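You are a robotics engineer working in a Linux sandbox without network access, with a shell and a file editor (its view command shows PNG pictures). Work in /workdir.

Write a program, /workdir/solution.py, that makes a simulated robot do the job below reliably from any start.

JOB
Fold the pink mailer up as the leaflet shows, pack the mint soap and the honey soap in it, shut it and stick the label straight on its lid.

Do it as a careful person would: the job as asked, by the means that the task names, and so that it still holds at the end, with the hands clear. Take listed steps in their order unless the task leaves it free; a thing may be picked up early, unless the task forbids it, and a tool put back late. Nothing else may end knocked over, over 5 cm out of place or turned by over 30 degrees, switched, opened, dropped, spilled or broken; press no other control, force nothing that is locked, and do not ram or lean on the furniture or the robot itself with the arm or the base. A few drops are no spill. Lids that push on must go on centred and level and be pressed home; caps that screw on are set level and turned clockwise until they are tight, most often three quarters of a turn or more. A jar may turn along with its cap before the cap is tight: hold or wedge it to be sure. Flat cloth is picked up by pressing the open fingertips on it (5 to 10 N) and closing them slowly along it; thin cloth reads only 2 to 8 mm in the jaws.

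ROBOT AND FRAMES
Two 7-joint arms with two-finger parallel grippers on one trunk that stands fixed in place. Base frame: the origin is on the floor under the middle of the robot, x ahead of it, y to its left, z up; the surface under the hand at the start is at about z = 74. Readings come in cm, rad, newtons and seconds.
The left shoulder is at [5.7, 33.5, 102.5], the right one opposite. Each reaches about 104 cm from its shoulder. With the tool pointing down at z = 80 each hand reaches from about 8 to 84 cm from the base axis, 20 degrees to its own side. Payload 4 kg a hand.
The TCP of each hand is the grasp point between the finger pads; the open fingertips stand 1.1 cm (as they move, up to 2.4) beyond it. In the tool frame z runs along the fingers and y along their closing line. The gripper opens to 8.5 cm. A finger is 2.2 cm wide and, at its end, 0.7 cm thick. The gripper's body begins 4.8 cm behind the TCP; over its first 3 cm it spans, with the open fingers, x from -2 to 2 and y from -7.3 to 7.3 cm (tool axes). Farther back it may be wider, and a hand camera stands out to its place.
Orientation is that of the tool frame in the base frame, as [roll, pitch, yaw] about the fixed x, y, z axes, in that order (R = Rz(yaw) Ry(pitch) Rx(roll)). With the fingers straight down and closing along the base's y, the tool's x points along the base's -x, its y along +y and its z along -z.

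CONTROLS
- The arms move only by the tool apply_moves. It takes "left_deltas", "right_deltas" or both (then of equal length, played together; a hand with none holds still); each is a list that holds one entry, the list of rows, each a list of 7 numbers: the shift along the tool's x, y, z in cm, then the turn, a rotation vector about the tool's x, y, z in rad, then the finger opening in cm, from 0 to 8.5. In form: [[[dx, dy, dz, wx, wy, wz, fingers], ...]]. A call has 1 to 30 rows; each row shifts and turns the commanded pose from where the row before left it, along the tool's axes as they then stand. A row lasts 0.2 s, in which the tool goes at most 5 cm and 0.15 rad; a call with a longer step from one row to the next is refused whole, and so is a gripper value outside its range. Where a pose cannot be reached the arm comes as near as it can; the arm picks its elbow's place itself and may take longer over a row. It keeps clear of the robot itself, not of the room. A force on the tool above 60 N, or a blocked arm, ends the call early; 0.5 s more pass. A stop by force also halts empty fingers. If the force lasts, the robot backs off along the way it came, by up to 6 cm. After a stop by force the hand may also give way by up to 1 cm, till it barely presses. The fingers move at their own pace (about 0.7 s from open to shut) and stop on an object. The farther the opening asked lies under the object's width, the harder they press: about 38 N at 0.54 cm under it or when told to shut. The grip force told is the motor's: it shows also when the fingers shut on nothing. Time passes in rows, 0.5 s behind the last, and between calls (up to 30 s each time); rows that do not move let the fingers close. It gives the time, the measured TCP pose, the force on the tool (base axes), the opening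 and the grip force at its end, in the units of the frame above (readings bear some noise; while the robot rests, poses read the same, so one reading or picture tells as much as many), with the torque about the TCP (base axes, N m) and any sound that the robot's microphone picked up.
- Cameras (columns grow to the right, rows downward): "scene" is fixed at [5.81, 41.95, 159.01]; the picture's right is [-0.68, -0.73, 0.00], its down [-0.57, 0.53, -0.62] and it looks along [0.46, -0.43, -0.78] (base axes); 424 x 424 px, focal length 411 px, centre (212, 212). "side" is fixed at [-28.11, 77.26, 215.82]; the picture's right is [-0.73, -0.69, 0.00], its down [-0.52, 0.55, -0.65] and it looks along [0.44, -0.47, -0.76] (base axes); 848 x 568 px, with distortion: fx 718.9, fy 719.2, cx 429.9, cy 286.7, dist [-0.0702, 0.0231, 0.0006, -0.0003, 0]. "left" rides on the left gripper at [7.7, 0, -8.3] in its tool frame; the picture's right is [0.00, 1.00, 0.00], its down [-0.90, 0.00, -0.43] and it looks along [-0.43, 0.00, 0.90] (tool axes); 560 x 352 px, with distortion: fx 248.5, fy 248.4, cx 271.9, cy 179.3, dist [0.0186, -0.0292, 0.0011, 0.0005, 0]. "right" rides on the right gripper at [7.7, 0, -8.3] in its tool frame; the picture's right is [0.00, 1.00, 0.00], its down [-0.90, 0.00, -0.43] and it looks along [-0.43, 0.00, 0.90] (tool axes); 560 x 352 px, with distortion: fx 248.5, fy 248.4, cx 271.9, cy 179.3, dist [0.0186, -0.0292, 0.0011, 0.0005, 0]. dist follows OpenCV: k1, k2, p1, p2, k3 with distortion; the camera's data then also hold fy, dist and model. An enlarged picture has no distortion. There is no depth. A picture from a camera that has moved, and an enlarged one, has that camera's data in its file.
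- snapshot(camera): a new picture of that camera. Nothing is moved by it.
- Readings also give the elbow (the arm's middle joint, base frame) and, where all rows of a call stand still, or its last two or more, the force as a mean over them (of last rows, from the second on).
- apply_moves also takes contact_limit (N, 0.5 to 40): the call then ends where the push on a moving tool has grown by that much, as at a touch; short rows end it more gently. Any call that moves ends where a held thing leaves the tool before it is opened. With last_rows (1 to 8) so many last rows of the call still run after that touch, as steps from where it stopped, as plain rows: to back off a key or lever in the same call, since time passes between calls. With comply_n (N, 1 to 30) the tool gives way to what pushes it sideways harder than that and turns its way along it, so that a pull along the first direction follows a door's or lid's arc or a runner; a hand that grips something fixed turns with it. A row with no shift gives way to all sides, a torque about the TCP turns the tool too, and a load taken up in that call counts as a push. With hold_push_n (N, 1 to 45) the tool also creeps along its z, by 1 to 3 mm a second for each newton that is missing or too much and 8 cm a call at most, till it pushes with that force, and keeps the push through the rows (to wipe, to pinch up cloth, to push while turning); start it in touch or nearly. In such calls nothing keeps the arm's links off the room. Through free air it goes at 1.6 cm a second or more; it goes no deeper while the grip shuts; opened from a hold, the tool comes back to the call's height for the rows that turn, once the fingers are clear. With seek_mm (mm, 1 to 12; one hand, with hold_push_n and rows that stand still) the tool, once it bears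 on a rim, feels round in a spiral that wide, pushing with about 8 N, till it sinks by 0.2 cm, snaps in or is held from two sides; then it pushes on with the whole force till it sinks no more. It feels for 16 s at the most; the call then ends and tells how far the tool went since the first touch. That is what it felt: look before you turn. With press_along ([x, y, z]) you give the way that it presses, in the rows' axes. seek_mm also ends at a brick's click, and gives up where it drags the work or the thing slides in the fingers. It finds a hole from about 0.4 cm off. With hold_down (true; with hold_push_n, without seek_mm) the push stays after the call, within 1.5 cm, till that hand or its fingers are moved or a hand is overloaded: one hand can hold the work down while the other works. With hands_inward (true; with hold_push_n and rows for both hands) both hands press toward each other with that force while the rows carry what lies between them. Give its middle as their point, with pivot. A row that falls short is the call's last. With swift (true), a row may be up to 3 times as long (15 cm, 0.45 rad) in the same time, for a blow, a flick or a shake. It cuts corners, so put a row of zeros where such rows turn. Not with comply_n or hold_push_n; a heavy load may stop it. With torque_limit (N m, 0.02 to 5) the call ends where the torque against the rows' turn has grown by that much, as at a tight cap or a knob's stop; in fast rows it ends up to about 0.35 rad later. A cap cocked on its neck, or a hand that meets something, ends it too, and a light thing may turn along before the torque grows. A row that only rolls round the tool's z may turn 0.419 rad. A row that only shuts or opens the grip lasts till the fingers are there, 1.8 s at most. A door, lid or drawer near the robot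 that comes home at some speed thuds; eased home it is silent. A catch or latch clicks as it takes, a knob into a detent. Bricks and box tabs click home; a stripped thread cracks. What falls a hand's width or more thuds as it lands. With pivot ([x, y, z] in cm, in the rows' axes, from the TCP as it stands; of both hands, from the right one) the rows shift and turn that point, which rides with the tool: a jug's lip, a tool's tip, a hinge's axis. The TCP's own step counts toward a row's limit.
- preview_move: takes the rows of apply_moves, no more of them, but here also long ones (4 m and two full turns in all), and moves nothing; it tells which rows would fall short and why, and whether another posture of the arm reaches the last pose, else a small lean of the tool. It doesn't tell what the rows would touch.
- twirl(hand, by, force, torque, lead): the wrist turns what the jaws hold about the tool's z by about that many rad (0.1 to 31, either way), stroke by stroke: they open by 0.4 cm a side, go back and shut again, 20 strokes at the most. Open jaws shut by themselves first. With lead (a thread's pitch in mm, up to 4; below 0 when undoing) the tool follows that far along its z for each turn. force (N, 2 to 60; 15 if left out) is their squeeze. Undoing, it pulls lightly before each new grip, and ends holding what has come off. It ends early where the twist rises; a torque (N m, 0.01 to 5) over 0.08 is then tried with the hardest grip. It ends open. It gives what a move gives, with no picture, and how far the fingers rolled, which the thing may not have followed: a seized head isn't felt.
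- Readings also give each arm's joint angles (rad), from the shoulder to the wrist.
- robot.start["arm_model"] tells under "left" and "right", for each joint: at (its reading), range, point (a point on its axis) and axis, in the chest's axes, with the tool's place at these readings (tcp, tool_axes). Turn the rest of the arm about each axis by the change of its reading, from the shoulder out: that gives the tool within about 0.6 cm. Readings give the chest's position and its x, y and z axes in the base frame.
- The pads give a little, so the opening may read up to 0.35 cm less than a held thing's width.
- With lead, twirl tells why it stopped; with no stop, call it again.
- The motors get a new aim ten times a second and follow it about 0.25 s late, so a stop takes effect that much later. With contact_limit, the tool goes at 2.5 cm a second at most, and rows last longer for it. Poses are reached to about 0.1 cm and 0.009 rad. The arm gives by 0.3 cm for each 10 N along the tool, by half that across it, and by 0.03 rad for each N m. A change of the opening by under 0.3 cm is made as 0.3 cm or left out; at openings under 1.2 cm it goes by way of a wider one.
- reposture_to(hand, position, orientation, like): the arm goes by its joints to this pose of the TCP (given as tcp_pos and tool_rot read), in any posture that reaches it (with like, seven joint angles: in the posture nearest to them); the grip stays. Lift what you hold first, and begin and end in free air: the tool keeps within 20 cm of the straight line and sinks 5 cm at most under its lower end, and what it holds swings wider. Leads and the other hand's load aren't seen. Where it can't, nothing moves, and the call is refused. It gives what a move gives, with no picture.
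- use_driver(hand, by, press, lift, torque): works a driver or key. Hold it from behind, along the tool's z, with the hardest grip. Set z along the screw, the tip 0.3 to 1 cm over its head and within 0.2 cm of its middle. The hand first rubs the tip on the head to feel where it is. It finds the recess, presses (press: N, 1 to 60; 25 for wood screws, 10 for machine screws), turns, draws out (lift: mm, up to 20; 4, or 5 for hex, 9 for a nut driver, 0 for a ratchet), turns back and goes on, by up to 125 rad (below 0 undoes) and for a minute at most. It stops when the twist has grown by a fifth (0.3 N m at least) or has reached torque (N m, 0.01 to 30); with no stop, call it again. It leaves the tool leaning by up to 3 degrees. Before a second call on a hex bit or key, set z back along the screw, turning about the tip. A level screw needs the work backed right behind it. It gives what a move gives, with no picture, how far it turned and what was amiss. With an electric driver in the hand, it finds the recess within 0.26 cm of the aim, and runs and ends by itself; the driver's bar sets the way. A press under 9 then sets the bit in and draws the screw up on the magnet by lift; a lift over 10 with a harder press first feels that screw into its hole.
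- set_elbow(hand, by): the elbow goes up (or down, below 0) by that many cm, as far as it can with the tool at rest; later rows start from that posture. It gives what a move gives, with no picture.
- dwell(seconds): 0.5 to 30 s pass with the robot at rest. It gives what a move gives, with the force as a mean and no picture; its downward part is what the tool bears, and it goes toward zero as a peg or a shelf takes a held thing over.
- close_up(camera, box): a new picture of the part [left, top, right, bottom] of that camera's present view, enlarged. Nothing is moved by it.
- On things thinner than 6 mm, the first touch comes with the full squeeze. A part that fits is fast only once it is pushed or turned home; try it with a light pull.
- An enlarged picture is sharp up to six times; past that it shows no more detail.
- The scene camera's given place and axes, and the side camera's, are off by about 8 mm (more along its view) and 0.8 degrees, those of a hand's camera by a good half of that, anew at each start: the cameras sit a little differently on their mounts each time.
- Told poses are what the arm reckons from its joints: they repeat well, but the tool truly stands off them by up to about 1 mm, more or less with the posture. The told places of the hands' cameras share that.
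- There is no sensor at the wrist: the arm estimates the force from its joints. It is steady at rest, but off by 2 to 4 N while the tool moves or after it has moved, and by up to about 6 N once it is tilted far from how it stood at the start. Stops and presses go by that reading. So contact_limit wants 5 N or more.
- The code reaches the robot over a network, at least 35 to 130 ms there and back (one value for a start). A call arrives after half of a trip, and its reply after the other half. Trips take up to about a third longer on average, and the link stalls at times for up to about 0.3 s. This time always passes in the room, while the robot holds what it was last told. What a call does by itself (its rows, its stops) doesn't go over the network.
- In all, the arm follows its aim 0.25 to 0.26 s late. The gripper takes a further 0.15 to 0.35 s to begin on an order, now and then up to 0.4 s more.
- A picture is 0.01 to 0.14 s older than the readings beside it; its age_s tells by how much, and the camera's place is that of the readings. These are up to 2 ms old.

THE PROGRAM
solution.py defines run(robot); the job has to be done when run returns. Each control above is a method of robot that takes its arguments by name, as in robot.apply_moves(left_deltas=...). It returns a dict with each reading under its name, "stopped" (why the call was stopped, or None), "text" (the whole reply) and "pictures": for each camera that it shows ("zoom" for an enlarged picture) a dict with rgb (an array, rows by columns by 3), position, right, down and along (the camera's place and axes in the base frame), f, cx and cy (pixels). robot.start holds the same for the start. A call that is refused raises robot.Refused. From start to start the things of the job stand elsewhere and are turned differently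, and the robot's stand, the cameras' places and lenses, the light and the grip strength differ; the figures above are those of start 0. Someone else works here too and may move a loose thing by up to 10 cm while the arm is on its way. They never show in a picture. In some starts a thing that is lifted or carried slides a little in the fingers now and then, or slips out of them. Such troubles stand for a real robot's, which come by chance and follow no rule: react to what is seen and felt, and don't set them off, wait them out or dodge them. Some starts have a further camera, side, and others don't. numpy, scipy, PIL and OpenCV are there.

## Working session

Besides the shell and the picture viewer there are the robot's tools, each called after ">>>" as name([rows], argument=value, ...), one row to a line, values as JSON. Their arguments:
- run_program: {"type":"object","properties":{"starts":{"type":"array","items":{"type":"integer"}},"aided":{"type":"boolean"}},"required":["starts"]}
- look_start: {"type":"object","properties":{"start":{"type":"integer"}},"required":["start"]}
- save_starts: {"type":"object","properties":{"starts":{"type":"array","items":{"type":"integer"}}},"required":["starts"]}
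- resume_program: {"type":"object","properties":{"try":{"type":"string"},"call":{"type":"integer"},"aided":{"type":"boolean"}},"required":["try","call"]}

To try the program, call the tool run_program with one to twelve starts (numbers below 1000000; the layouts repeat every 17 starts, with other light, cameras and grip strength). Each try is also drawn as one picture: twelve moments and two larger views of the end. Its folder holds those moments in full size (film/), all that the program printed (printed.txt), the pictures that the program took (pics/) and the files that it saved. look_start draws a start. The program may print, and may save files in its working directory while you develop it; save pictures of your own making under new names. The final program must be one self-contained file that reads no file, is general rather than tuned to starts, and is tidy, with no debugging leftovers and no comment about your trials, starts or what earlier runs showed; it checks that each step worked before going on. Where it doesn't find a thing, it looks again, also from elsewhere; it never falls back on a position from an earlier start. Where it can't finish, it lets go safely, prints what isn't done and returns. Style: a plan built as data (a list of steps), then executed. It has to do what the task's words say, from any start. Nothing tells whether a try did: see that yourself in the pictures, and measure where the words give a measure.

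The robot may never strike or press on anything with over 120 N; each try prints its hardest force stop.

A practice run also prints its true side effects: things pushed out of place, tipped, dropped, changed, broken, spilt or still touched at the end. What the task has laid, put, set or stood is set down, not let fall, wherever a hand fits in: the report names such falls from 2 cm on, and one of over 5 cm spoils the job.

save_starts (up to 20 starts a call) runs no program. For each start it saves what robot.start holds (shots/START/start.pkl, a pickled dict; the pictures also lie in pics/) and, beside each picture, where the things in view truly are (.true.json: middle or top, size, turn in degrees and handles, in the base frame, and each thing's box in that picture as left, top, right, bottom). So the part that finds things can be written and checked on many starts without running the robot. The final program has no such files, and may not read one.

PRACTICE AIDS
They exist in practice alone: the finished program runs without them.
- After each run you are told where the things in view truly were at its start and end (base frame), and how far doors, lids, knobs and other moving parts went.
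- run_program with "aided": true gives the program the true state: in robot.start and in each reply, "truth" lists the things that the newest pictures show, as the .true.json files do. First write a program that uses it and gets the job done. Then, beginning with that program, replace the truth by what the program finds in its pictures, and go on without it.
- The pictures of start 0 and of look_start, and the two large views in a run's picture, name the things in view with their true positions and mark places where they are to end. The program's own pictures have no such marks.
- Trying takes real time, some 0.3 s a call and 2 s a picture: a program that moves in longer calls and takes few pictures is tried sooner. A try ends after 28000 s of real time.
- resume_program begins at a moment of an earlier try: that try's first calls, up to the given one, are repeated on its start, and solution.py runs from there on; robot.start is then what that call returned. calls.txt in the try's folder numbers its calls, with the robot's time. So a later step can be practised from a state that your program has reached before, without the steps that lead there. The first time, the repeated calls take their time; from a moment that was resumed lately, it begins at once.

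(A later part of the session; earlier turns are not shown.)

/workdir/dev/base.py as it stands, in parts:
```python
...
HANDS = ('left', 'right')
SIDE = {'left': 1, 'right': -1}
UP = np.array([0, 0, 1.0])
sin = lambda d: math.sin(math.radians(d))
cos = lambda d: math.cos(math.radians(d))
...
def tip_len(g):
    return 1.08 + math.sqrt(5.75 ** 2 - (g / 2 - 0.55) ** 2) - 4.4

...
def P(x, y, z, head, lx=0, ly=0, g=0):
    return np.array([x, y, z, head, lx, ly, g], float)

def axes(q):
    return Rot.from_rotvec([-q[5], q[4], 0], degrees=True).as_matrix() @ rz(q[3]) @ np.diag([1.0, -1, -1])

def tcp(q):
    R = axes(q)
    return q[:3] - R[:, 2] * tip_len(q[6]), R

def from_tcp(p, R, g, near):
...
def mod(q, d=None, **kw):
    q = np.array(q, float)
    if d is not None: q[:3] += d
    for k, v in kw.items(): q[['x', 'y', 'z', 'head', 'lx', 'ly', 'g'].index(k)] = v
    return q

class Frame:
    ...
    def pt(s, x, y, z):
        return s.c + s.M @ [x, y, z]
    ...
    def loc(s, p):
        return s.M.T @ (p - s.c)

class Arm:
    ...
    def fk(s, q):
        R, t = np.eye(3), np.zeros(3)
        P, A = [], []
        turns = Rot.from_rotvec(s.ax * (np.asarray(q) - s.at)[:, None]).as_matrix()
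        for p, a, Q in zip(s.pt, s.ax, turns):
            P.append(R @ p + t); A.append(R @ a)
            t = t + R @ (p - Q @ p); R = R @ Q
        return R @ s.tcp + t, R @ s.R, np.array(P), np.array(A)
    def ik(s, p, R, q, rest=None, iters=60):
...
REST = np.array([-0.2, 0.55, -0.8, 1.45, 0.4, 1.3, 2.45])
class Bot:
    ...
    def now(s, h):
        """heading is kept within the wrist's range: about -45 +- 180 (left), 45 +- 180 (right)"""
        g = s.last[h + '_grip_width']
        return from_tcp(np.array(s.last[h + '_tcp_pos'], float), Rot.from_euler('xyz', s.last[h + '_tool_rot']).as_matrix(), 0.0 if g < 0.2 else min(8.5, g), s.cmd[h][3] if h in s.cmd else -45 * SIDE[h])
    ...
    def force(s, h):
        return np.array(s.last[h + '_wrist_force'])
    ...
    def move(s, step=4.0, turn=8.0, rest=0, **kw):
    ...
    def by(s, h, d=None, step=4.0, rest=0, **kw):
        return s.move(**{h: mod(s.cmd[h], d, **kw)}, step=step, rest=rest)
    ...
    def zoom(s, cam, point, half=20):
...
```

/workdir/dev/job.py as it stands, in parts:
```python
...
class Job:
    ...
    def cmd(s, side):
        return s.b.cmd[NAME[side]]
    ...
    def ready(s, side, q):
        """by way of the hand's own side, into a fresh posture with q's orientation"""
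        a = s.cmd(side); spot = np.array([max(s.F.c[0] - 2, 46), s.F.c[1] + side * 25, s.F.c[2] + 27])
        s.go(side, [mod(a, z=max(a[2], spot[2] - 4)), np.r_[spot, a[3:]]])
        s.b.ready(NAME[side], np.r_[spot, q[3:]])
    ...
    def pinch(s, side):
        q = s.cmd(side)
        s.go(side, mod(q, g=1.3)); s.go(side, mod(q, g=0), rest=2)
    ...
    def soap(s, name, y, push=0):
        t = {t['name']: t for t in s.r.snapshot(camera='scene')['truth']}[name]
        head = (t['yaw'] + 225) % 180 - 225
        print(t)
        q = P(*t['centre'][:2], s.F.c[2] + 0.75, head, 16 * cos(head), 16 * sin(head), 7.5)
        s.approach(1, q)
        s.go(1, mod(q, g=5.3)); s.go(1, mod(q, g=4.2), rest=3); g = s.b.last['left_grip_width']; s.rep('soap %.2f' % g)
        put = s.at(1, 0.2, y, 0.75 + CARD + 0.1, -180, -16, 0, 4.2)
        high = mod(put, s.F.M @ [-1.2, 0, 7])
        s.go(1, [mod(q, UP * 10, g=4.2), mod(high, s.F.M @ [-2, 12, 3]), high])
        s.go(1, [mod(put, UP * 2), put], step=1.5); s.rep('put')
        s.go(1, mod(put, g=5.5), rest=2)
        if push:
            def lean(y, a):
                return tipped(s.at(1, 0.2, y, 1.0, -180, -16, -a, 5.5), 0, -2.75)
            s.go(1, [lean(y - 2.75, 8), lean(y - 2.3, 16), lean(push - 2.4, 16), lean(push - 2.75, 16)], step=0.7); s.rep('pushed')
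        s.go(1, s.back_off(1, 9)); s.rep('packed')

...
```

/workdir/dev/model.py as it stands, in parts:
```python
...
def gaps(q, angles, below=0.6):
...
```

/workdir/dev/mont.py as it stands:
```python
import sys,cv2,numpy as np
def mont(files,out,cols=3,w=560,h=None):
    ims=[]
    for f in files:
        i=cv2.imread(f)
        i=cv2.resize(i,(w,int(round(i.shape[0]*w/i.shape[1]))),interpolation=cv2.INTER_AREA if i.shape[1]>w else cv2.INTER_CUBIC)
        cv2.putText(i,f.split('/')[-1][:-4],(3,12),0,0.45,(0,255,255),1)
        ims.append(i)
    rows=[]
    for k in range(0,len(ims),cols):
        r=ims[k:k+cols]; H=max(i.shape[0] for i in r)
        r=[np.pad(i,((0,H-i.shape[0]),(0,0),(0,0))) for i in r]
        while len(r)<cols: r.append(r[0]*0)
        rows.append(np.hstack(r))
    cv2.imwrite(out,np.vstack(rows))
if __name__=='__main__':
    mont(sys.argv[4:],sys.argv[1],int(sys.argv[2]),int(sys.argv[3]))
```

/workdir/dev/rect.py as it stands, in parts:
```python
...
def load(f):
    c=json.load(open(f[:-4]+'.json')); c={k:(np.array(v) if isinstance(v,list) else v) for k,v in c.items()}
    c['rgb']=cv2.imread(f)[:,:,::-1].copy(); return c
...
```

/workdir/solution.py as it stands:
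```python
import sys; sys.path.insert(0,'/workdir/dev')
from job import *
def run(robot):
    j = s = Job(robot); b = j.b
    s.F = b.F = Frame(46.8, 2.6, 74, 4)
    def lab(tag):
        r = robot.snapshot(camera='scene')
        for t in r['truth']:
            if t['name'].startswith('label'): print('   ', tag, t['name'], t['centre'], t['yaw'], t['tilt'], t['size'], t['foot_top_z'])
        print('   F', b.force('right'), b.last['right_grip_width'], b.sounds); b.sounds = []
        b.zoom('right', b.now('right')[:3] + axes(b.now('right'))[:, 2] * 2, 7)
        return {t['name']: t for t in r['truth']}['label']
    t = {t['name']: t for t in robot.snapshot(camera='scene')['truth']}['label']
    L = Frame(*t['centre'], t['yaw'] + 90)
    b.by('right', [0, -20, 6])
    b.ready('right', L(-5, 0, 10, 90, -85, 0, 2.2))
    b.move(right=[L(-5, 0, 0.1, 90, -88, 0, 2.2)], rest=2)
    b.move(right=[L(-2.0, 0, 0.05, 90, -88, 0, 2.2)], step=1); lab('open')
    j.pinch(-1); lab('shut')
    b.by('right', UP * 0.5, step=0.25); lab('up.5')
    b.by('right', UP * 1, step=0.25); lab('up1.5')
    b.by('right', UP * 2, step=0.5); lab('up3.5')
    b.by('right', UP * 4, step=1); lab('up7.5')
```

```bash
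cd /workdir && cat > /tmp/ik.py <<'E'
import sys,pickle; sys.path.insert(0,'/workdir/dev')
from base import *
st=pickle.load(open('/workdir/shots/8/start.pkl','rb'))
A={h:Arm(st,h) for h in HANDS}
print(A['right'].rng, A['right'].pt)
labs=[(60.1,-35.9,-17),(59,-26,14),(40.1,-30.9,-8),(30.9,-18.1,-34),(42,-29.4,22),(53.1,-28.4,30),(43.6,-42.1,-26),(51.1,-24.7,-8),(40.9,-40.8,18),(51.1,-43.4,-28),(29.7,-28.9,20),(36.2,-31.2,-10)]
def solve(h,a):
    q=REST; b=P(45,SIDE[h]*28,102,a[3],g=a[6])
    for t in np.linspace(0,1,6): q,e=A[h].ik(*tcp(b+(a-b)*t),q,REST,25)
    return q,e
for lean in (88,60):
  for x,y,yaw in labs:
    L=Frame(x,y,81.5,yaw); out=''
    for h in HANDS:
        out+=' '+h[0]+':'
        for phi in range(-90,91,15):
            a=L(-2.3,0,0,phi+90*-SIDE[h],-lean*cos(phi),-lean*sin(phi),2)
            q,e=solve(h,a)
            x_,R,Pp,ax=A[h].fk(q); W=Pp[5]
            sh=np.array([5.7,33.5*SIDE[h]])
            seg=[W+(x_-W)*t for t in np.linspace(0,1,8)]
            cl=min(np.linalg.norm(p[:2]-[5.7,s*33.5]) for p in seg for s in (1,-1))
            m=min(2.09-abs(q[5]),2.57-abs(q[3]),2.24-abs(q[1]))
            out+='.' if e>0.2 else 'c' if cl<14 else 'm' if m<0.12 else '#'
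    print(lean,(x,y,yaw),out)
E
python /tmp/ik.py
```

```text
[[-3.05  3.05]
 [-2.2   2.2 ]
 [-3.05  3.05]
 [ 0.03  2.53]
 [-3.05  3.05]
 [-2.04  2.04]
 [-3.05  3.05]] [[  6.   -33.    89.62]
 [  6.12 -33.52 102.46]
 [ 18.62 -31.32 119.25]
 [ 30.63 -27.99 136.21]
 [ 45.84 -14.53 131.49]
 [ 53.73  -7.93 128.99]
 [ 53.74  -7.92 112.25]]
88 (60.1, -35.9, -17)  l:..######..... r:..m#mm..#.#..
88 (59, -26, 14)  l:#######...... r:.mmm..###....
88 (40.1, -30.9, -8)  l:######cc..... r:.mmmmm....m..
88 (30.9, -18.1, -34)  l:.####........ r:......mmm....
88 (42, -29.4, 22)  l:####cc....... r:mmmm....m....
88 (53.1, -28.4, 30)  l:####c........ r:mmmm...#.....
88 (43.6, -42.1, -26)  l:..####cc..... r:..mmmm.......
88 (51.1, -24.7, -8)  l:.######c..... r:..mmmmm...#..
88 (40.9, -40.8, 18)  l:###cc........ r:#mm..........
88 (51.1, -43.4, -28)  l:..#####c..... r:..mmmm....#..
88 (29.7, -28.9, 20)  l:###ccc....... r:###c.........
88 (36.2, -31.2, -10)  l:######cc..... r:.mmmmm.......
60 (60.1, -35.9, -17)  l:.#######..... r:.#####m.m###.
60 (59, -26, 14)  l:#######...... r:#####..####..
60 (40.1, -30.9, -8)  l:######cc..... r:.###......m##
60 (30.9, -18.1, -34)  l:#########cc.. r:...#####.....
60 (42, -29.4, 22)  l:####cc....... r:##......m##..
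60 (53.1, -28.4, 30)  l:######....... r:###....###...
60 (43.6, -42.1, -26)  l:.#####cc..... r:..##m.....###
60 (51.1, -24.7, -8)  l:#########.... r:.####m....###
60 (40.9, -40.8, 18)  l:###cc........ r:#......m##...
60 (51.1, -43.4, -28)  l:.#######..... r:..###m....##.
60 (29.7, -28.9, 20)  l:###cccc...... r:##.......m#..
60 (36.2, -31.2, -10)  l:######cc..... r:.###.......##
```

```bash
cd /workdir && python - <<'E'
s=open('solution.py').read()
s=s[:s.index("    b.by('right', [0")].replace("'right'","'left'").replace("right_grip","left_grip")+'''    b.by('right', [-5, -25, 14])
    phi = -45
    def pose(back, up, lean, g):
        u = np.array([cos(phi), sin(phi)]); p = np.array([-2.05, 1.5]) - back * u
        return L(*p, up, phi - 90, *(-lean * u), g)
    b.by('left', UP * 10)
    b.ready('left', pose(3, 12, 88, 2.2))
    b.move(left=[pose(3, 0.05, 88, 2.2)], rest=2)
    b.move(left=pose(0, 0.05, 88, 2.2), step=1); lab('open')
    j.pinch(1); lab('shut')
    b.by('left', UP * 0.5, step=0.25); lab('up.5')
    b.by('left', UP * 1, step=0.25); lab('up1.5')
    b.by('left', UP * 2, step=0.5); lab('up3.5')
    b.by('left', UP * 4, step=1); lab('up7.5')
'''
open('solution.py','w').write(s)
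E
```

```text
(no output)
```

>>> resume_program(try="034_start1", call=261, aided=true)

```text
start 1: the program ran to its end; ended at 594 s after 24 calls; force stops 0; side effects: so label is still touched; picture: runs/039_start1/film.png
truly, at the start (base frame, cm): pink mailer middle [44.2, 3.5, 74.1], turned -73.0 degrees; mint soap middle [58.9, 30.0, 75.0], turned 132.0 degrees; pink mailer inside top [44.6, 3.6, 74.2], turned -73.0 degrees; honey soap middle [47.2, 33.5, 75.0], turned 43.0 degrees; label middle [59.0, -26.0, 81.5], turned -76.0 degrees; pink mailer right wall top middle [48.6, -10.8, 74.1], turned to -0.0 degrees (shut 90.0, open 0.0); pink mailer right inner wall middle [49.5, -13.6, 74.1], turned to -0.0 degrees (shut 90.0, open 0.0); pink mailer right back ear middle [54.6, -4.7, 74.1], turned to 0.0 degrees (shut 90.0, open 0.0); pink mailer right outer wall middle [47.7, -7.9, 74.1], turned to -0.0 degrees (shut 90.0, open 0.0); pink mailer right lid wing middle [62.0, -1.8, 74.1], turned to 0.0 degrees (shut 90.0, open 0.0); pink mailer right front ear middle [40.3, -9.2, 74.1], turned to -0.0 degrees (shut 90.0, open 0.0); label stand middle [62.3, -25.1, 77.7], turned -76.0 degrees; pink mailer left lid wing middle [55.8, 17.9, 74.1], turned to 0.0 degrees (shut 90.0, open 0.0); pink mailer left back ear middle [48.1, 16.2, 74.1], turned to 0.0 degrees (shut 90.0, open 0.0); pink mailer left inner wall middle [38.9, 20.6, 74.1], turned to -0.0 degrees (shut 90.0, open 0.0); pink mailer back wall middle [51.6, 5.8, 74.1], turned to -0.0 degrees (shut 90.0, open 0.0)
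truly, at the end (base frame, cm): pink mailer inside top [47.2, 2.6, 74.2], turned -86.0 degrees; label middle [59.0, -25.9, 88.8], turned -76.0 degrees; label stand middle [62.4, -25.1, 77.7], turned -76.0 degrees; pink mailer right wall top middle [47.5, -6.3, 79.7], turned to 88.1 degrees (shut 90.0, open 0.0); pink mailer right outer wall middle [47.5, -6.5, 76.9], turned to 89.5 degrees (shut 90.0, open 0.0); pink mailer right inner wall middle [47.4, -6.0, 77.0], turned to 91.2 degrees (shut 90.0, open 0.0); pink mailer right lid wing middle [47.4, -5.7, 77.4], turned to 89.0 degrees (shut 90.0, open 0.0); pink mailer lid middle [46.8, 2.6, 79.5], turned to 91.1 degrees (shut 90.0, open 0.0); pink mailer back wall middle [51.6, 2.9, 76.9], turned to 91.4 degrees (shut 90.0, open 0.0); pink mailer tuck flap middle [42.1, 2.2, 76.8], turned to 88.4 degrees (shut 90.0, open 0.0); pink mailer front wall middle [41.9, 2.2, 76.9], turned to 89.1 degrees (shut 90.0, open 0.0); pink mailer left wall top middle [46.2, 11.4, 79.7], turned to 88.7 degrees (shut 90.0, open 0.0); pink mailer left lid wing middle [46.2, 10.9, 77.4], turned to 88.9 degrees (shut 90.0, open 0.0); pink mailer left inner wall middle [46.2, 11.2, 77.0], turned to 90.5 degrees (shut 90.0, open 0.0); pink mailer left outer wall middle [46.2, 11.7, 76.9], turned to 89.5 degrees (shut 90.0, open 0.0); mailer leaflet middle [81.8, 4.9, 87.3], turned -83.0 degrees
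truly, parts that move: pink mailer right wall top turns from 90 (shut) to 0 (open) degrees: -0 at the start, -0 to 88.1 on the way, 88.1 at the end; pink mailer right inner wall turns from 90 (shut) to 0 (open) degrees: -0 at the start, -0 to 91.2 on the way, 91.2 at the end; pink mailer right back ear turns from 90 (shut) to 0 (open) degrees: 0 at the start, 0 to 0 on the way, 0 at the end; pink mailer right outer wall turns from 90 (shut) to 0 (open) degrees: -0 at the start, -0 to 89.5 on the way, 89.5 at the end; pink mailer right lid wing turns from 90 (shut) to 0 (open) degrees: 0 at the start, 0 to 89 on the way, 89 at the end; pink mailer right front ear turns from 90 (shut) to 0 (open) degrees: -0 at the start, -0 to -0 on the way, -0 at the end; pink mailer left lid wing turns from 90 (shut) to 0 (open) degrees: 0 at the start, 0 to 88.9 on the way, 88.9 at the end; pink mailer left back ear turns from 90 (shut) to 0 (open) degrees: 0 at the start, 0 to 0 on the way, 0 at the end
    open label [59.0, -25.9, 81.5] -76.0 0 [5.8, 7.0, 0.0] [81.5, 81.6]
    open label stand [62.4, -25.1, 77.7] -76.0 0 [10.0, 10.0, 7.5] [74.0, 81.5]
   F [ 1.1 -1.3 -0.5] 2.21 []
   pic | bw 91 fw 89 liw 90 llwg 89 low 90 lwt 89 l 91 riw 91 row 90 rwt 88 tf 88
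    shut label [59.0, -25.9, 81.6] -76.0 0 [5.8, 7.0, 0.0] [81.5, 81.7]
    shut label stand [62.4, -25.1, 77.7] -76.0 0 [10.0, 10.0, 7.5] [74.0, 81.5]
   F [ 1.3 -1.3  0.9] 0.03 []
   pic | bw 91 fw 89 liw 90 llwg 89 low 90 lwt 89 l 91 riw 91 row 90 rwt 88 tf 88
    up.5 label [59.0, -25.9, 81.8] -76.0 10 [5.8, 7.0, 0.0] [81.5, 82.1]
    up.5 label stand [62.4, -25.1, 77.7] -76.0 0 [10.0, 10.0, 7.5] [74.0, 81.5]
   F [ 3.  -2.8 -2.7] 0.03 []
   pic | bw 91 fw 89 liw 90 llwg 89 low 90 lwt 89 l 91 riw 91 row 90 rwt 88 tf 88
    up1.5 label [58.9, -26.0, 82.8] -76.0 6 [5.8, 7.0, 0.0] [82.5, 83.2]
    up1.5 label stand [62.4, -25.1, 77.7] -76.0 0 [10.0, 10.0, 7.5] [74.0, 81.5]
   F [ 1.5 -2.4 -1.2] 0.03 []
   pic | bw 91 fw 89 liw 90 llwg 89 low 90 lwt 89 l 91 riw 91 row 90 rwt 88 tf 88
    up3.5 label [58.9, -25.9, 84.8] -76.0 6 [5.8, 7.0, 0.0] [84.5, 85.2]
    up3.5 label stand [62.4, -25.1, 77.7] -76.0 0 [10.0, 10.0, 7.5] [74.0, 81.5]
   F [ 2.3 -0.9 -3.3] 0.03 []
   pic | bw 91 fw 89 liw 90 llwg 89 low 90 lwt 89 l 91 riw 91 row 90 rwt 88 tf 88
    up7.5 label [59.0, -25.9, 88.8] -76.0 6 [5.8, 7.0, 0.0] [88.5, 89.2]
    up7.5 label stand [62.4, -25.1, 77.7] -76.0 0 [10.0, 10.0, 7.5] [74.0, 81.5]
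   F [ 1.8 -2.1 -1.2] 0.03 []
   pic | bw 91 fw 89 liw 90 llwg 89 low 90 lwt 89 l 91 riw 91 row 90 rwt 88 tf 88
```

```bash
cd /workdir && python dev/mont.py pics/m.png 3 420 runs/039_start1/pics/*zoom.png; sed -n '261,$p' runs/039_start1/calls.txt | awk '{printf "%s:%s:%s ", $1,$2,substr($4,1,5)}'
```

```text
261:565.8:apply 262:565.9:snaps 263:568.1:apply 264:570.0:apply 265:582.8:repos 266:584.4:apply 267:585.7:apply 268:585.7:snaps 269:585.8:close 270:587.0:apply 271:588.5:apply 272:588.5:snaps 273:588.6:close 274:589.6:apply 275:589.6:snaps 276:589.7:close 277:591.0:apply 278:591.1:snaps 279:591.1:close 280:592.5:apply 281:592.6:snaps 282:592.6:close 283:594.0:apply 284:594.0:snaps 285:594.1:close 
```

View /workdir/pics/m.png

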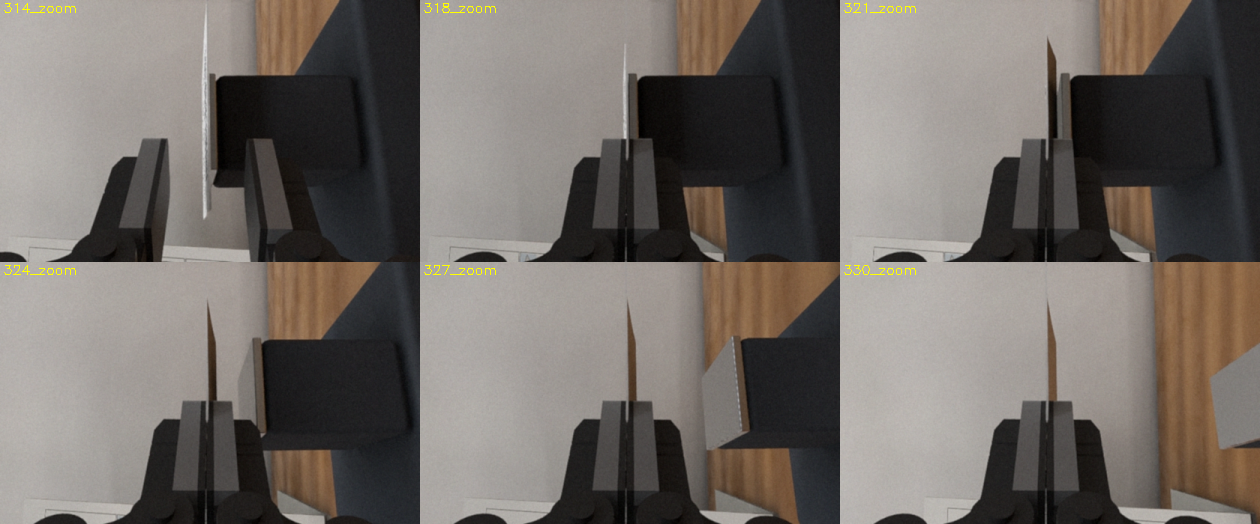

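```bash
cd /workdir && cat > solution.py <<'E'
import sys; sys.path.insert(0,'/workdir/dev')
from job import *
def run(robot):
    j = s = Job(robot); b = j.b
    s.F = b.F = F = Frame(46.8, 2.6, 74, 4)
    b.cmd['left'][6] = 0
    def lab(tag, pic=True):
        r = robot.snapshot(camera='scene')
        for t in r['truth']:
            if t['name'] == 'label': print('   ', tag, F.loc(np.array(t['centre'])), t['yaw'] + 90 - F.yaw, t['tilt'], t['size'], t['foot_top_z'], end=' ')
        print('   F', b.force('left'), b.force('right'), b.last['left_grip_width'], b.sounds); b.sounds = []
        if pic: b.zoom('left', F.pt(0, -2.2, 6.5), 7)
    phi = -45; u = np.array([cos(phi), sin(phi)])
    def pose(z, tilt, g=0, back=0, x=None):
        x = 3.5 - math.sqrt(5.45 ** 2 - min(z, 3.6) ** 2) if x is None else x
        q = F(0, 0, 0, phi - 90, *(-88 * u), g)
        R = Rot.from_rotvec(F.M[:, 1] * tilt, degrees=True).as_matrix() @ axes(q)
        return from_tcp(F.pt(x, -0.7, 5.72 + z) - R[:, 2] * (tip_len(g) + back), R, g, q[3])
    b.move(left=[pose(10, 0), pose(8, 33), pose(4.5, 33)]); lab('over')
    b.move(left=pose(3.6, 33), step=0.5); lab('3.6')
    b.move(left=[pose(3, 33), pose(2.5, 33)], step=0.5); lab('2.5')
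    b.move(left=[pose(2, 33), pose(1.5, 33)], step=0.5); lab('1.5')
    q = F(2.4, -2.2, 5.72, 90, 0, -10, 0)
    b.ready('right', mod(q, [0, -18, 18]))
    b.move(right=[mod(q, UP * 12), mod(q, UP * 1)]); b.move(right=mod(q, -UP * 0.4), step=0.4); lab('pinned')
    b.move(left=pose(1.5, 33, 1.3), rest=2); lab('open')
    b.move(left=pose(1.5, 33, 1.3, 1.5), step=0.5); lab('back1.5')
    b.move(left=pose(1.5, 33, 1.3, 5), step=0.7); lab('back5')
    b.move(right=mod(q, UP * 3)); lab('lifted')
E
```

```text
(no output)
```

>>> resume_program(try="039_start1", call=283, aided=true)

```text
start 1: the program crashed; ended at 597 s after 1 calls; force stops 0; side effects: so label is still touched; picture: runs/040_start1/film.png
truly, at the start (base frame, cm): pink mailer middle [44.2, 3.5, 74.1], turned -73.0 degrees; mint soap middle [58.9, 30.0, 75.0], turned 132.0 degrees; pink mailer inside top [44.6, 3.6, 74.2], turned -73.0 degrees; honey soap middle [47.2, 33.5, 75.0], turned 43.0 degrees; label middle [59.0, -26.0, 81.5], turned -76.0 degrees; pink mailer right wall top middle [48.6, -10.8, 74.1], turned to -0.0 degrees (shut 90.0, open 0.0); pink mailer right inner wall middle [49.5, -13.6, 74.1], turned to -0.0 degrees (shut 90.0, open 0.0); pink mailer right back ear middle [54.6, -4.7, 74.1], turned to 0.0 degrees (shut 90.0, open 0.0); pink mailer right outer wall middle [47.7, -7.9, 74.1], turned to -0.0 degrees (shut 90.0, open 0.0); pink mailer right lid wing middle [62.0, -1.8, 74.1], turned to 0.0 degrees (shut 90.0, open 0.0); pink mailer right front ear middle [40.3, -9.2, 74.1], turned to -0.0 degrees (shut 90.0, open 0.0); label stand middle [62.3, -25.1, 77.7], turned -76.0 degrees; pink mailer left lid wing middle [55.8, 17.9, 74.1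], turned to 0.0 degrees (shut 90.0, open 0.0); pink mailer left back ear middle [48.1, 16.2, 74.1], turned to 0.0 degrees (shut 90.0, open 0.0); pink mailer left inner wall middle [38.9, 20.6, 74.1], turned to -0.0 degrees (shut 90.0, open 0.0); pink mailer back wall middle [51.6, 5.8, 74.1], turned to -0.0 degrees (shut 90.0, open 0.0)
truly, at the end (base frame, cm): pink mailer inside top [47.2, 2.6, 74.2], turned -86.0 degrees; label middle [50.0, -4.0, 89.3], turned -84.0 degrees; pink mailer lid middle [46.8, 2.6, 79.5], turned to 91.1 degrees (shut 90.0, open 0.0); pink mailer right wall top middle [47.5, -6.3, 79.7], turned to 88.1 degrees (shut 90.0, open 0.0); pink mailer right lid wing middle [47.4, -5.7, 77.4], turned to 89.0 degrees (shut 90.0, open 0.0); pink mailer right inner wall middle [47.4, -6.0, 77.0], turned to 91.2 degrees (shut 90.0, open 0.0); pink mailer right outer wall middle [47.5, -6.5, 76.9], turned to 89.5 degrees (shut 90.0, open 0.0); pink mailer front wall middle [41.9, 2.2, 76.9], turned to 89.1 degrees (shut 90.0, open 0.0); pink mailer tuck flap middle [42.1, 2.2, 76.8], turned to 88.4 degrees (shut 90.0, open 0.0); pink mailer back wall middle [51.6, 2.9, 76.9], turned to 91.4 degrees (shut 90.0, open 0.0); pink mailer left wall top middle [46.2, 11.4, 79.7], turned to 88.7 degrees (shut 90.0, open 0.0); pink mailer left lid wing middle [46.2, 10.9, 77.4], turned to 88.9 degrees (shut 90.0, open 0.0); pink mailer left outer wall middle [46.2, 11.7, 76.9], turned to 89.5 degrees (shut 90.0, open 0.0); label stand middle [62.4, -25.1, 77.7], turned -76.0 degrees; mailer leaflet middle [81.8, 4.9, 87.3], turned -83.0 degrees
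truly, parts that move: pink mailer right wall top turns from 90 (shut) to 0 (open) degrees: -0 at the start, -0 to 88.1 on the way, 88.1 at the end; pink mailer right inner wall turns from 90 (shut) to 0 (open) degrees: -0 at the start, -0 to 91.2 on the way, 91.2 at the end; pink mailer right back ear turns from 90 (shut) to 0 (open) degrees: 0 at the start, 0 to 0 on the way, 0 at the end; pink mailer right outer wall turns from 90 (shut) to 0 (open) degrees: -0 at the start, -0 to 89.5 on the way, 89.5 at the end; pink mailer right lid wing turns from 90 (shut) to 0 (open) degrees: 0 at the start, 0 to 89 on the way, 89 at the end; pink mailer right front ear turns from 90 (shut) to 0 (open) degrees: -0 at the start, -0 to -0 on the way, -0 at the end; pink mailer left lid wing turns from 90 (shut) to 0 (open) degrees: 0 at the start, 0 to 88.9 on the way, 88.9 at the end; pink mailer left back ear turns from 90 (shut) to 0 (open) degrees: 0 at the start, 0 to 0 on the way, 0 at the end
t597.0 l [ 0.77 -5.34 15.48] e [-0.08 -0.02 -0.13] F [ 2.8 -3.2 -0.2] g 0.03 oF [ 0. -0.  0.] left hand out of reach, approached as far as the arm can: row 7 (row 7: joint 4, 6 at its end (1 is at the shoulder); short by 1.3 cm and 0.0 rad) | bw 91 fw 89 liw 90 llwg 89 low 90 lwt 89 l 91 riw 91 row 90 rwt 88 tf 88
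Traceback (most recent call last):
  File "solution.py", line 19, in run
    b.move(left=[pose(10, 0), pose(8, 33), pose(4.5, 33)]); lab('over')
    ~~~~~~^^^^^^^^^^^^^^^^^^^^^^^^^^^^^^^^^^^^^^^^^^^^^^^^
  File "/workdir/dev/base.py", line 176, in move
    raise RuntimeError(s.last['text'][-600:] if short else s.last['stopped'])
RuntimeError: ut of reach, approached as far as the arm can: row 7 (row 7: joint 4, 6 at its end (1 is at the shoulder); short by 1.3 cm and 0.0 rad)
right_tcp_pos: [36.79, -18.82, 103.56]
right_tool_rot: [-3.14, -0.002, 1.588]
right_wrist_force: [0.4, -0.2, 0.3]
right_moment: [0.25, 0.2, 0.09]
right_grip_width: 6.05
right_gripper_force: 0.1
right_joint angles: [-0.155, 0.14, -0.658, 1.775, 0.087, 1.257, 1.063]
right_elbow: [11.3, -34.51, 144.19]
left joints allow a turn about the tool's z of: [5.236, -0.873]
chest position: [-0.0, 0.0, 102.49]
chest axes: [[1.0, 0.0, 0.0], [0.0, 1.0, 0.0], [0.0, 0.0, 1.0]]
```

```bash
cd /workdir && cat > /tmp/ik.py <<'E'
import sys,pickle; sys.path.insert(0,'/workdir/dev')
from model import *
st=pickle.load(open('/workdir/shots/8/start.pkl','rb'))
A=Arm(st,'left')
labs=[(60.1,-35.9,-17),(59,-26,14),(40.1,-30.9,-8),(30.9,-18.1,-34),(42,-29.4,22),(53.1,-28.4,30),(43.6,-42.1,-26),(51.1,-24.7,-8),(40.9,-40.8,18),(51.1,-43.4,-28),(29.7,-28.9,20),(36.2,-31.2,-10),(60,-44,-34),(60,-44,30),(30,-44,30),(30,-44,-34),(62,-24,-34),(28,-18,34)]
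def solve(a):
    q=REST; b=P(45,28,102,a[3],g=a[6])
    for t in np.linspace(0,1,6): q,e=A.ik(*tcp(b+(a-b)*t),q,REST,25)
    return q,e
def mark(a):
    q,e=solve(a); x_,R,Pp,ax=A.fk(q); W=Pp[5]
    seg=[W+(x_-W)*t for t in np.linspace(0,1,8)]
    cl=min(np.linalg.norm(p[:2]-[5.7,s*33.5]) for p in seg for s in (1,-1))
    m=min(2.04-abs(q[5]),2.53-abs(q[3]),2.2-abs(q[1]))
    return '  ... ' if e>0.2 else '  c   ' if cl<14 else ' %.2f '%m
phis=(-90,-75,-68,-60,-52,-45,-30)
for x,y,yaw in labs:
    L=Frame(x,y,81.5,yaw)
    print('%5.1f %5.1f %3d'%(x,y,yaw),''.join(mark(L(-2.3,1.5,0,phi-90,-78*cos(phi),-78*sin(phi),2)) for phi in phis))
def pose(F,phi,z,tilt,lean=80):
    u=np.array([cos(phi),sin(phi)])
    q=F(0,0,0,phi-90,*(-lean*u),0)
    R=Rot.from_rotvec(F.M[:,1]*tilt,degrees=True).as_matrix()@axes(q)
    return from_tcp(F.pt(-1.7,-0.7,5.72+z)-R[:,2]*tip_len(0),R,0,q[3])
for x,y in ((48,10),(48,3),(48,-4),(52,10),(52,3),(52,-4),(56,3)):
  for z in (1.5,7):
    F=Frame(x,y,74,0); print('box',x,y,z,''.join(mark(pose(F,phi,z,33)) for phi in phis))
ang=dict(front=90,back=90,outer=90,top=90,inner=90,lid=90,tuck=90,wing=90); ang['front ear']=90; ang['back ear']=90
for phi in (-75,-60,-45):
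  for lean in (88,78):
    for tilt in (25,35,45):
        z=next(z for z in np.arange(0.5,6,0.1) if not [k for k,v in gaps(mod(pose(Frame(0,0,0,0),phi,z,tilt,lean),g=1.3),ang,0.25).items()])
        print(phi,lean,tilt,'min z %.1f'%z)
E
python /tmp/ik.py
```

```text
 60.1 -35.9 -17   ...   ...  0.40  0.51  0.74  0.78  0.81 
 59.0 -26.0  14  0.63  0.79  0.76  0.75  0.70  0.65  0.55 
 40.1 -30.9  -8  0.42  0.64  0.57  0.53  0.52  0.50  0.36 
 30.9 -18.1 -34   ...  0.40  0.43  0.32  0.21  0.13  0.06 
 42.0 -29.4  22  0.54  0.53  0.44  0.38  0.37  0.35   c   
 53.1 -28.4  30  0.72  0.69  0.60  0.56  0.52  0.49   c   
 43.6 -42.1 -26   ...  0.39  0.42  0.69  0.76  0.78  0.81 
 51.1 -24.7  -8  0.38  0.52  0.70  0.61  0.56  0.54  0.47 
 40.9 -40.8  18  0.79  0.81  0.71  0.66   c     c     c   
 51.1 -43.4 -28   ...   ...   ...  0.41  0.68  0.74  0.78 
 29.7 -28.9  20  0.36  0.25  0.21  0.22  0.21   c     c   
 36.2 -31.2 -10  0.43  0.58  0.52  0.48  0.48  0.44  0.31 
 60.0 -44.0 -34   ...   ...   ...   ...   ...  0.41  0.72 
 60.0 -44.0  30  0.73  0.73  0.75  0.72  0.66  0.55   ... 
 30.0 -44.0  30   c     c     c     c     c     c     ... 
 30.0 -44.0 -34   ...  0.41  0.46  0.71  0.76  0.77  0.75 
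 62.0 -24.0 -34   ...   ...   ...   ...  0.38  0.41  0.79 
 28.0 -18.0  34   ...   ...  0.03  0.03  0.03  0.03  0.03 
box 48 10 1.5  0.52  0.50  0.37  0.24  0.11   ...   ... 
box 48 10 7  0.65  0.45  0.34  0.21  0.10   ...   ... 
box 48 3 1.5  0.48  0.47  0.35  0.22  0.12  0.05   ... 
box 48 3 7  0.61  0.43  0.31  0.20  0.10  0.05  0.03 
box 48 -4 1.5  0.45  0.49  0.37  0.26  0.18  0.14  0.16 
box 48 -4 7  0.58  0.44  0.34  0.24  0.17  0.14  0.17 
box 52 10 1.5   ...  0.62  0.50  0.36  0.24  0.14  0.03 
box 52 10 7   ...  0.58  0.46  0.34  0.22  0.14  0.04 
box 52 3 1.5  0.51  0.60  0.48  0.35  0.24  0.17  0.12 
box 52 3 7  0.63  0.56  0.44  0.33  0.23  0.17  0.13 
box 52 -4 1.5  0.48  0.55  0.50  0.39  0.30  0.25  0.25 
box 52 -4 7  0.60  0.57  0.47  0.36  0.29  0.25  0.26 
box 56 3 1.5   ...  0.62  0.61  0.48  0.37  0.30  0.23 
box 56 3 7   ...  0.70  0.58  0.46  0.36  0.29  0.24 
-75 88 25 min z 5.1
-75 88 35 min z 4.0
-75 88 45 min z 3.2
-75 78 25 min z 3.7
-75 78 35 min z 3.1
-75 78 45 min z 2.3
-60 88 25 min z 3.2
-60 88 35 min z 2.5
-60 88 45 min z 2.0
-60 78 25 min z 2.2
-60 78 35 min z 1.9
-60 78 45 min z 1.9
-45 88 25 min z 2.1
-45 88 35 min z 1.9
-45 88 45 min z 1.9
-45 78 25 min z 1.8
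-45 78 35 min z 1.8
-45 78 45 min z 1.7
```

```bash
cd /workdir && cat > solution.py <<'E'
import sys; sys.path.insert(0,'/workdir/dev')
from job import *
def run(robot):
    j = s = Job(robot); b = j.b
    s.F = b.F = F = Frame(46.8, 2.6, 74, 4)
    t = {t['name']: t for t in robot.snapshot(camera='scene')['truth']}['label']
    L = Frame(*t['centre'], t['yaw'] + 90)
    def lab(tag, G=F, pic=True):
        r = robot.snapshot(camera='scene')
        for t in r['truth']:
            if t['name'] == 'label': print('   ', tag, G.loc(np.array(t['centre'])), t['yaw'] + 90 - G.yaw, t['tilt'], t['size'], t['foot_top_z'], end=' ')
        print('   F', b.force('left'), b.force('right'), b.last['left_grip_width'], b.sounds); b.sounds = []
        if pic:
            q = b.now('left'); b.zoom('left', q[:3] + axes(q)[:, 2] * 2, 7)
    phi = -60; u = np.array([cos(phi), sin(phi)])
    def pick(back, up, g):
        q = L(-2.3, 1.3, up, phi - 90, *(-78 * u), g)
        return mod(q, -axes(q)[:, 2] * back)
    def pose(z, tilt, g=0, back=0):
        x = 3.5 - math.sqrt(5.75 ** 2 - min(z, 3.8) ** 2)
        q = F(0, 0, 0, phi - 90, *(-88 * u), g)
        R = Rot.from_rotvec(F.M[:, 1] * tilt, degrees=True).as_matrix() @ axes(q)
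        return from_tcp(F.pt(x, -0.9, 5.72 + z) - R[:, 2] * (tip_len(g) + back), R, g, q[3])
    b.by('right', [0, -22, 14]); b.ready('right', P(58, -42, 104, 90))
    b.by('left', UP * 10)
    b.ready('left', mod(pick(30, 6, 2.2), [6, 0, 0]))
    b.move(left=[pick(4, 8, 2.2), pick(4, 0.3, 2.2)], rest=2)
    b.move(left=pick(0, 0.3, 2.2), step=1); lab('open', L)
    j.pinch(1); lab('shut', L)
    b.by('left', UP * 2, step=0.5); b.by('left', UP * 4); lab('up', L)
    b.move(left=[pose(8, 15), pose(7, 35), pose(4.8, 35)]); lab('over')
    b.move(left=pose(3.8, 35), step=0.5); lab('3.8')
    b.move(left=[pose(3.3, 35), pose(2.8, 35), pose(2.1, 35)], step=0.5); lab('2.1')
    q = F(2.6, -2.6, 5.72, 90, 0, -15, 0)
    b.move(right=[mod(q, [0, -18, 20]), mod(q, UP * 12), mod(q, UP * 1)]); b.move(right=mod(q, -UP * 0.4), step=0.4); lab('pinned')
    b.move(left=pose(2.1, 35, 1.3), rest=2); lab('open')
    b.move(left=pose(2.1, 35, 1.3, 1.5), step=0.5); lab('back1.5')
    b.move(left=pose(2.1, 35, 1.3, 5), step=0.7); lab('back5')
    b.move(right=mod(q, UP * 3)); lab('lifted')
E
```

```text
(no output)
```

>>> resume_program(try="034_start1", call=261, aided=true)

```text
start 1: the program crashed; ended at 572 s after 5 calls; force stops 0; side effects: none; picture: runs/041_start1/film.png
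truly, at the start (base frame, cm): pink mailer middle [44.2, 3.5, 74.1], turned -73.0 degrees; mint soap middle [58.9, 30.0, 75.0], turned 132.0 degrees; pink mailer inside top [44.6, 3.6, 74.2], turned -73.0 degrees; honey soap middle [47.2, 33.5, 75.0], turned 43.0 degrees; label middle [59.0, -26.0, 81.5], turned -76.0 degrees; pink mailer right wall top middle [48.6, -10.8, 74.1], turned to -0.0 degrees (shut 90.0, open 0.0); pink mailer right inner wall middle [49.5, -13.6, 74.1], turned to -0.0 degrees (shut 90.0, open 0.0); pink mailer right back ear middle [54.6, -4.7, 74.1], turned to 0.0 degrees (shut 90.0, open 0.0); pink mailer right outer wall middle [47.7, -7.9, 74.1], turned to -0.0 degrees (shut 90.0, open 0.0); pink mailer right lid wing middle [62.0, -1.8, 74.1], turned to 0.0 degrees (shut 90.0, open 0.0); pink mailer right front ear middle [40.3, -9.2, 74.1], turned to -0.0 degrees (shut 90.0, open 0.0); label stand middle [62.3, -25.1, 77.7], turned -76.0 degrees; pink mailer left lid wing middle [55.8, 17.9, 74.1], turned to 0.0 degrees (shut 90.0, open 0.0); pink mailer left back ear middle [48.1, 16.2, 74.1], turned to 0.0 degrees (shut 90.0, open 0.0); pink mailer left inner wall middle [38.9, 20.6, 74.1], turned to -0.0 degrees (shut 90.0, open 0.0); pink mailer back wall middle [51.6, 5.8, 74.1], turned to -0.0 degrees (shut 90.0, open 0.0)
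truly, at the end (base frame, cm): label middle [59.0, -25.9, 81.5], turned -76.0 degrees; pink mailer left wall top middle [46.2, 11.4, 79.7], turned to 88.7 degrees (shut 90.0, open 0.0); pink mailer left lid wing middle [46.2, 10.9, 77.4], turned to 88.9 degrees (shut 90.0, open 0.0); pink mailer left outer wall middle [46.2, 11.7, 76.9], turned to 89.5 degrees (shut 90.0, open 0.0); pink mailer left inner wall middle [46.2, 11.2, 77.0], turned to 90.5 degrees (shut 90.0, open 0.0); pink mailer lid middle [46.8, 2.6, 79.5], turned to 91.1 degrees (shut 90.0, open 0.0); pink mailer back wall middle [51.6, 2.9, 76.9], turned to 91.4 degrees (shut 90.0, open 0.0); pink mailer front wall middle [41.9, 2.2, 76.9], turned to 89.1 degrees (shut 90.0, open 0.0); pink mailer right wall top middle [47.5, -6.3, 79.7], turned to 88.1 degrees (shut 90.0, open 0.0); label stand middle [62.4, -25.1, 77.7], turned -76.0 degrees; pink mailer right inner wall middle [47.4, -6.0, 77.0], turned to 91.2 degrees (shut 90.0, open 0.0); pink mailer right outer wall middle [47.5, -6.5, 76.9], turned to 89.5 degrees (shut 90.0, open 0.0); mailer leaflet middle [81.8, 4.9, 87.3], turned -83.0 degrees
truly, parts that move: pink mailer right wall top turns from 90 (shut) to 0 (open) degrees: -0 at the start, -0 to 88.1 on the way, 88.1 at the end; pink mailer right inner wall turns from 90 (shut) to 0 (open) degrees: -0 at the start, -0 to 91.2 on the way, 91.2 at the end; pink mailer right back ear turns from 90 (shut) to 0 (open) degrees: 0 at the start, 0 to 0 on the way, 0 at the end; pink mailer right outer wall turns from 90 (shut) to 0 (open) degrees: -0 at the start, -0 to 89.5 on the way, 89.5 at the end; pink mailer right lid wing turns from 90 (shut) to 0 (open) degrees: 0 at the start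, 0 to 0 on the way, 0 at the end; pink mailer right front ear turns from 90 (shut) to 0 (open) degrees: -0 at the start, -0 to -0 on the way, -0 at the end; pink mailer left lid wing turns from 90 (shut) to 0 (open) degrees: 0 at the start, 0 to 88.9 on the way, 88.9 at the end; pink mailer left back ear turns from 90 (shut) to 0 (open) degrees: 0 at the start, 0 to 0 on the way, 0 at the end
Traceback (most recent call last):
  File "solution.py", line 26, in run
    b.ready('left', mod(pick(30, 6, 2.2), [6, 0, 0]))
    ~~~~~~~^^^^^^^^^^^^^^^^^^^^^^^^^^^^^^^^^^^^^^^^^^
  File "/workdir/dev/base.py", line 124, in ready
    s.last = s.r.reposture_to(hand=h, position=p.tolist(), orientation=Rot.from_matrix(R).as_euler('xyz').tolist(), like=q.tolist())
             ~~~~~~~~~~~~~~~~^^^^^^^^^^^^^^^^^^^^^^^^^^^^^^^^^^^^^^^^^^^^^^^^^^^^^^^^^^^^^^^^^^^^^^^^^^^^^^^^^^^^^^^^^^^^^^^^^^^^^^^
Refused: it found no way there; nothing moved
```

```bash
cd /workdir && sed -i 's/mod(pick(30, 6, 2.2), \[6, 0, 0\])/pick(6, 12, 2.2)/' solution.py
```

```text
(no output)
```

>>> resume_program(try="034_start1", call=261, aided=true)

```text
start 1: the program ran to its end; ended at 609 s after 42 calls; force stops 0; side effects: none; picture: runs/042_start1/film.png
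truly, at the start (base frame, cm): pink mailer middle [44.2, 3.5, 74.1], turned -73.0 degrees; mint soap middle [58.9, 30.0, 75.0], turned 132.0 degrees; pink mailer inside top [44.6, 3.6, 74.2], turned -73.0 degrees; honey soap middle [47.2, 33.5, 75.0], turned 43.0 degrees; label middle [59.0, -26.0, 81.5], turned -76.0 degrees; pink mailer right wall top middle [48.6, -10.8, 74.1], turned to -0.0 degrees (shut 90.0, open 0.0); pink mailer right inner wall middle [49.5, -13.6, 74.1], turned to -0.0 degrees (shut 90.0, open 0.0); pink mailer right back ear middle [54.6, -4.7, 74.1], turned to 0.0 degrees (shut 90.0, open 0.0); pink mailer right outer wall middle [47.7, -7.9, 74.1], turned to -0.0 degrees (shut 90.0, open 0.0); pink mailer right lid wing middle [62.0, -1.8, 74.1], turned to 0.0 degrees (shut 90.0, open 0.0); pink mailer right front ear middle [40.3, -9.2, 74.1], turned to -0.0 degrees (shut 90.0, open 0.0); label stand middle [62.3, -25.1, 77.7], turned -76.0 degrees; pink mailer left lid wing middle [55.8, 17.9, 74.1], turned to 0.0 degrees (shut 90.0, open 0.0); pink mailer left back ear middle [48.1, 16.2, 74.1], turned to 0.0 degrees (shut 90.0, open 0.0); pink mailer left inner wall middle [38.9, 20.6, 74.1], turned to -0.0 degrees (shut 90.0, open 0.0); pink mailer back wall middle [51.6, 5.8, 74.1], turned to -0.0 degrees (shut 90.0, open 0.0)
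truly, at the end (base frame, cm): label middle [47.0, 0.5, 79.6], turned -79.0 degrees; pink mailer lid middle [46.8, 2.6, 79.5], turned to 91.5 degrees (shut 90.0, open 0.0); pink mailer left wall top middle [46.2, 11.4, 79.7], turned to 88.7 degrees (shut 90.0, open 0.0); pink mailer right wall top middle [47.5, -6.3, 79.7], turned to 88.1 degrees (shut 90.0, open 0.0); pink mailer left lid wing middle [46.2, 10.9, 77.4], turned to 88.9 degrees (shut 90.0, open 0.0); pink mailer left inner wall middle [46.2, 11.2, 77.0], turned to 90.5 degrees (shut 90.0, open 0.0); pink mailer front wall middle [41.9, 2.2, 76.9], turned to 89.4 degrees (shut 90.0, open 0.0); pink mailer tuck flap middle [42.1, 2.3, 76.8], turned to 88.0 degrees (shut 90.0, open 0.0); pink mailer back wall middle [51.7, 2.9, 76.9], turned to 91.0 degrees (shut 90.0, open 0.0); pink mailer left outer wall middle [46.2, 11.7, 76.9], turned to 89.5 degrees (shut 90.0, open 0.0); pink mailer right inner wall middle [47.4, -6.0, 77.0], turned to 91.2 degrees (shut 90.0, open 0.0); pink mailer right outer wall middle [47.5, -6.5, 76.9], turned to 89.5 degrees (shut 90.0, open 0.0); label stand middle [62.4, -25.1, 77.7], turned -76.0 degrees; mailer leaflet middle [81.8, 4.9, 87.3], turned -83.0 degrees
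truly, parts that move: pink mailer right wall top turns from 90 (shut) to 0 (open) degrees: -0 at the start, -0 to 88.1 on the way, 88.1 at the end; pink mailer right inner wall turns from 90 (shut) to 0 (open) degrees: -0 at the start, -0 to 91.2 on the way, 91.2 at the end; pink mailer right back ear turns from 90 (shut) to 0 (open) degrees: 0 at the start, 0 to 0 on the way, 0 at the end; pink mailer right outer wall turns from 90 (shut) to 0 (open) degrees: -0 at the start, -0 to 89.5 on the way, 89.5 at the end; pink mailer right lid wing turns from 90 (shut) to 0 (open) degrees: 0 at the start, 0 to 89 on the way, 89 at the end; pink mailer right front ear turns from 90 (shut) to 0 (open) degrees: -0 at the start, -0 to -0 on the way, -0 at the end; pink mailer left lid wing turns from 90 (shut) to 0 (open) degrees: 0 at the start, 0 to 89 on the way, 88.9 at the end; pink mailer left back ear turns from 90 (shut) to 0 (open) degrees: 0 at the start, 0 to 0 on the way, 0 at the end
    open [0. 0. 0.] 0.0 0 [5.8, 7.0, 0.0] [81.5, 81.6]    F [ 1.2 -1.3  0.1] [ 0.1 -0.8  1. ] 2.21 []
   pic | bw 91 fw 89 liw 90 llwg 89 low 90 lwt 89 l 91 riw 91 row 90 rwt 88 tf 88
    shut [0.  0.  0.3] 0.0 0 [5.8, 7.0, 0.0] [81.5, 82.2]    F [ 1.4 -1.3  0.8] [ 0.  -0.8  0.9] 0.03 []
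   pic | bw 91 fw 89 liw 90 llwg 89 low 90 lwt 89 l 91 riw 91 row 90 rwt 88 tf 88
    up [-0.1   0.02  5.7 ] 0.0 14 [5.8, 7.0, 0.0] [86.3, 88.1]    F [ 2.4 -1.9 -1. ] [ 0.6 -0.3  1.4] 0.03 []
   pic | bw 91 fw 89 llwg 89 low 90 lwt 89 l 91 riw 91 row 90 rwt 88 tf 88
    over [ 1.15 -2.19  9.1 ] 5.0 39 [5.8, 7.0, 0.0] [80.6, 85.7]    F [ 2.3 -2.   1.5] [-0.4 -0.5  0.9] 0.03 []
   pic | bw 91 fw 89 liw 90 llwg 89 low 90 lwt 89 l 91 riw 91 rlwg 89 row 90 rwt 88 tf 88
    3.8 [ 1.35 -2.2   8.4 ] 9.0 38 [5.8, 7.0, 0.0] [79.8, 85.1]    F [ 2.2 -1.   0.9] [-0.5 -0.5  0.9] 0.03 []
   pic | bw 91 fw 89 llwg 89 low 90 lwt 89 l 91 riw 91 rlwg 89 row 90 rwt 88 tf 88
    2.1 [ 0.77 -1.86  7.6 ] 12.0 27 [5.8, 7.0, 0.0] [79.7, 83.6]    F [ 1.5 -1.6  0.6] [-0.4 -0.5  0.9] 0.03 []
   pic | bw 91 fw 89 llwg 89 low 90 lwt 89 l 91 riw 91 rlwg 89 row 90 rwt 88 tf 88
    pinned [ 0.67 -1.95  7.5 ] 10.0 40 [5.8, 7.0, 0.0] [79.6, 83.3]    F [ 2.4 -1.9 -0.4] [-3.2 -1.5 15.7] 0.03 []
   pic | bw 91 fw 89 llwg 89 low 90 lwt 89 l 92 riw 91 rlwg 89 row 90 rwt 88 tf 88
    open [ 0.35 -2.13  6.8 ] 7.0 22 [5.8, 7.0, 0.0] [79.6, 82.1]    F [ 2.2 -3.3  2.4] [-1.9 -1.3 11.5] 1.23 []
   pic | bw 91 fw 89 llwg 89 low 90 lwt 89 l 92 riw 91 rlwg 89 row 90 rwt 88 tf 88
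    back1.5 [ 0.35 -2.13  6.8 ] 7.0 16 [5.8, 7.0, 0.0] [79.6, 82.0]    F [ 3.1 -3.1 -0.5] [-1.9 -1.3 11.6] 1.29 []
   pic | bw 91 fw 89 llwg 89 low 90 lwt 89 l 92 riw 91 rlwg 89 row 90 rwt 88 tf 88
    back5 [ 0.05 -2.11  5.7 ] 7.0 3 [5.8, 7.0, 0.0] [79.6, 79.9]    F [ 2.6 -3.4 -0.5] [-1.8 -1.5 11.4] 1.29 []
   pic | bw 91 fw 89 llwg 89 low 90 lwt 89 l 92 riw 91 row 90 rwt 88 tf 88
    lifted [ 0.05 -2.11  5.6 ] 7.0 3 [5.8, 7.0, 0.0] [79.4, 79.8]    F [ 2.  -1.9 -1.1] [1.4 0.7 0.5] 1.29 []
   pic | bw 91 fw 89 llwg 89 low 90 lwt 89 l 92 riw 91 row 90 rwt 88 tf 88
```

```bash
cd /workdir && python dev/mont.py pics/m.png 4 330 runs/042_start1/pics/*zoom.png; sed -n '261,$p' runs/042_start1/calls.txt | awk '{printf "%s:%s:%s ", $1,$2,substr($4,1,5)}'
```

```text
261:565.8:apply 262:565.9:snaps 263:568.0:apply 264:570.3:repos 265:572.2:apply 266:580.1:repos 267:581.8:apply 268:583.3:apply 269:583.4:snaps 270:583.5:close 271:584.6:apply 272:586.4:apply 273:586.4:snaps 274:586.5:close 275:587.8:apply 276:588.6:apply 277:588.6:snaps 278:588.7:close 279:591.7:apply 280:591.7:snaps 281:591.8:close 282:592.9:apply 283:592.9:snaps 284:593.0:close 285:594.8:apply 286:594.8:snaps 287:594.9:close 288:599.2:apply 289:600.7:apply 290:600.7:snaps 291:600.8:close 292:602.3:apply 293:602.5:snaps 294:602.6:close 295:603.7:apply 296:603.8:snaps 297:603.8:close 298:608.4:apply 299:608.5:snaps 300:608.5:close 301:609.3:apply 302:609.4:snaps 303:609.4:close 
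```

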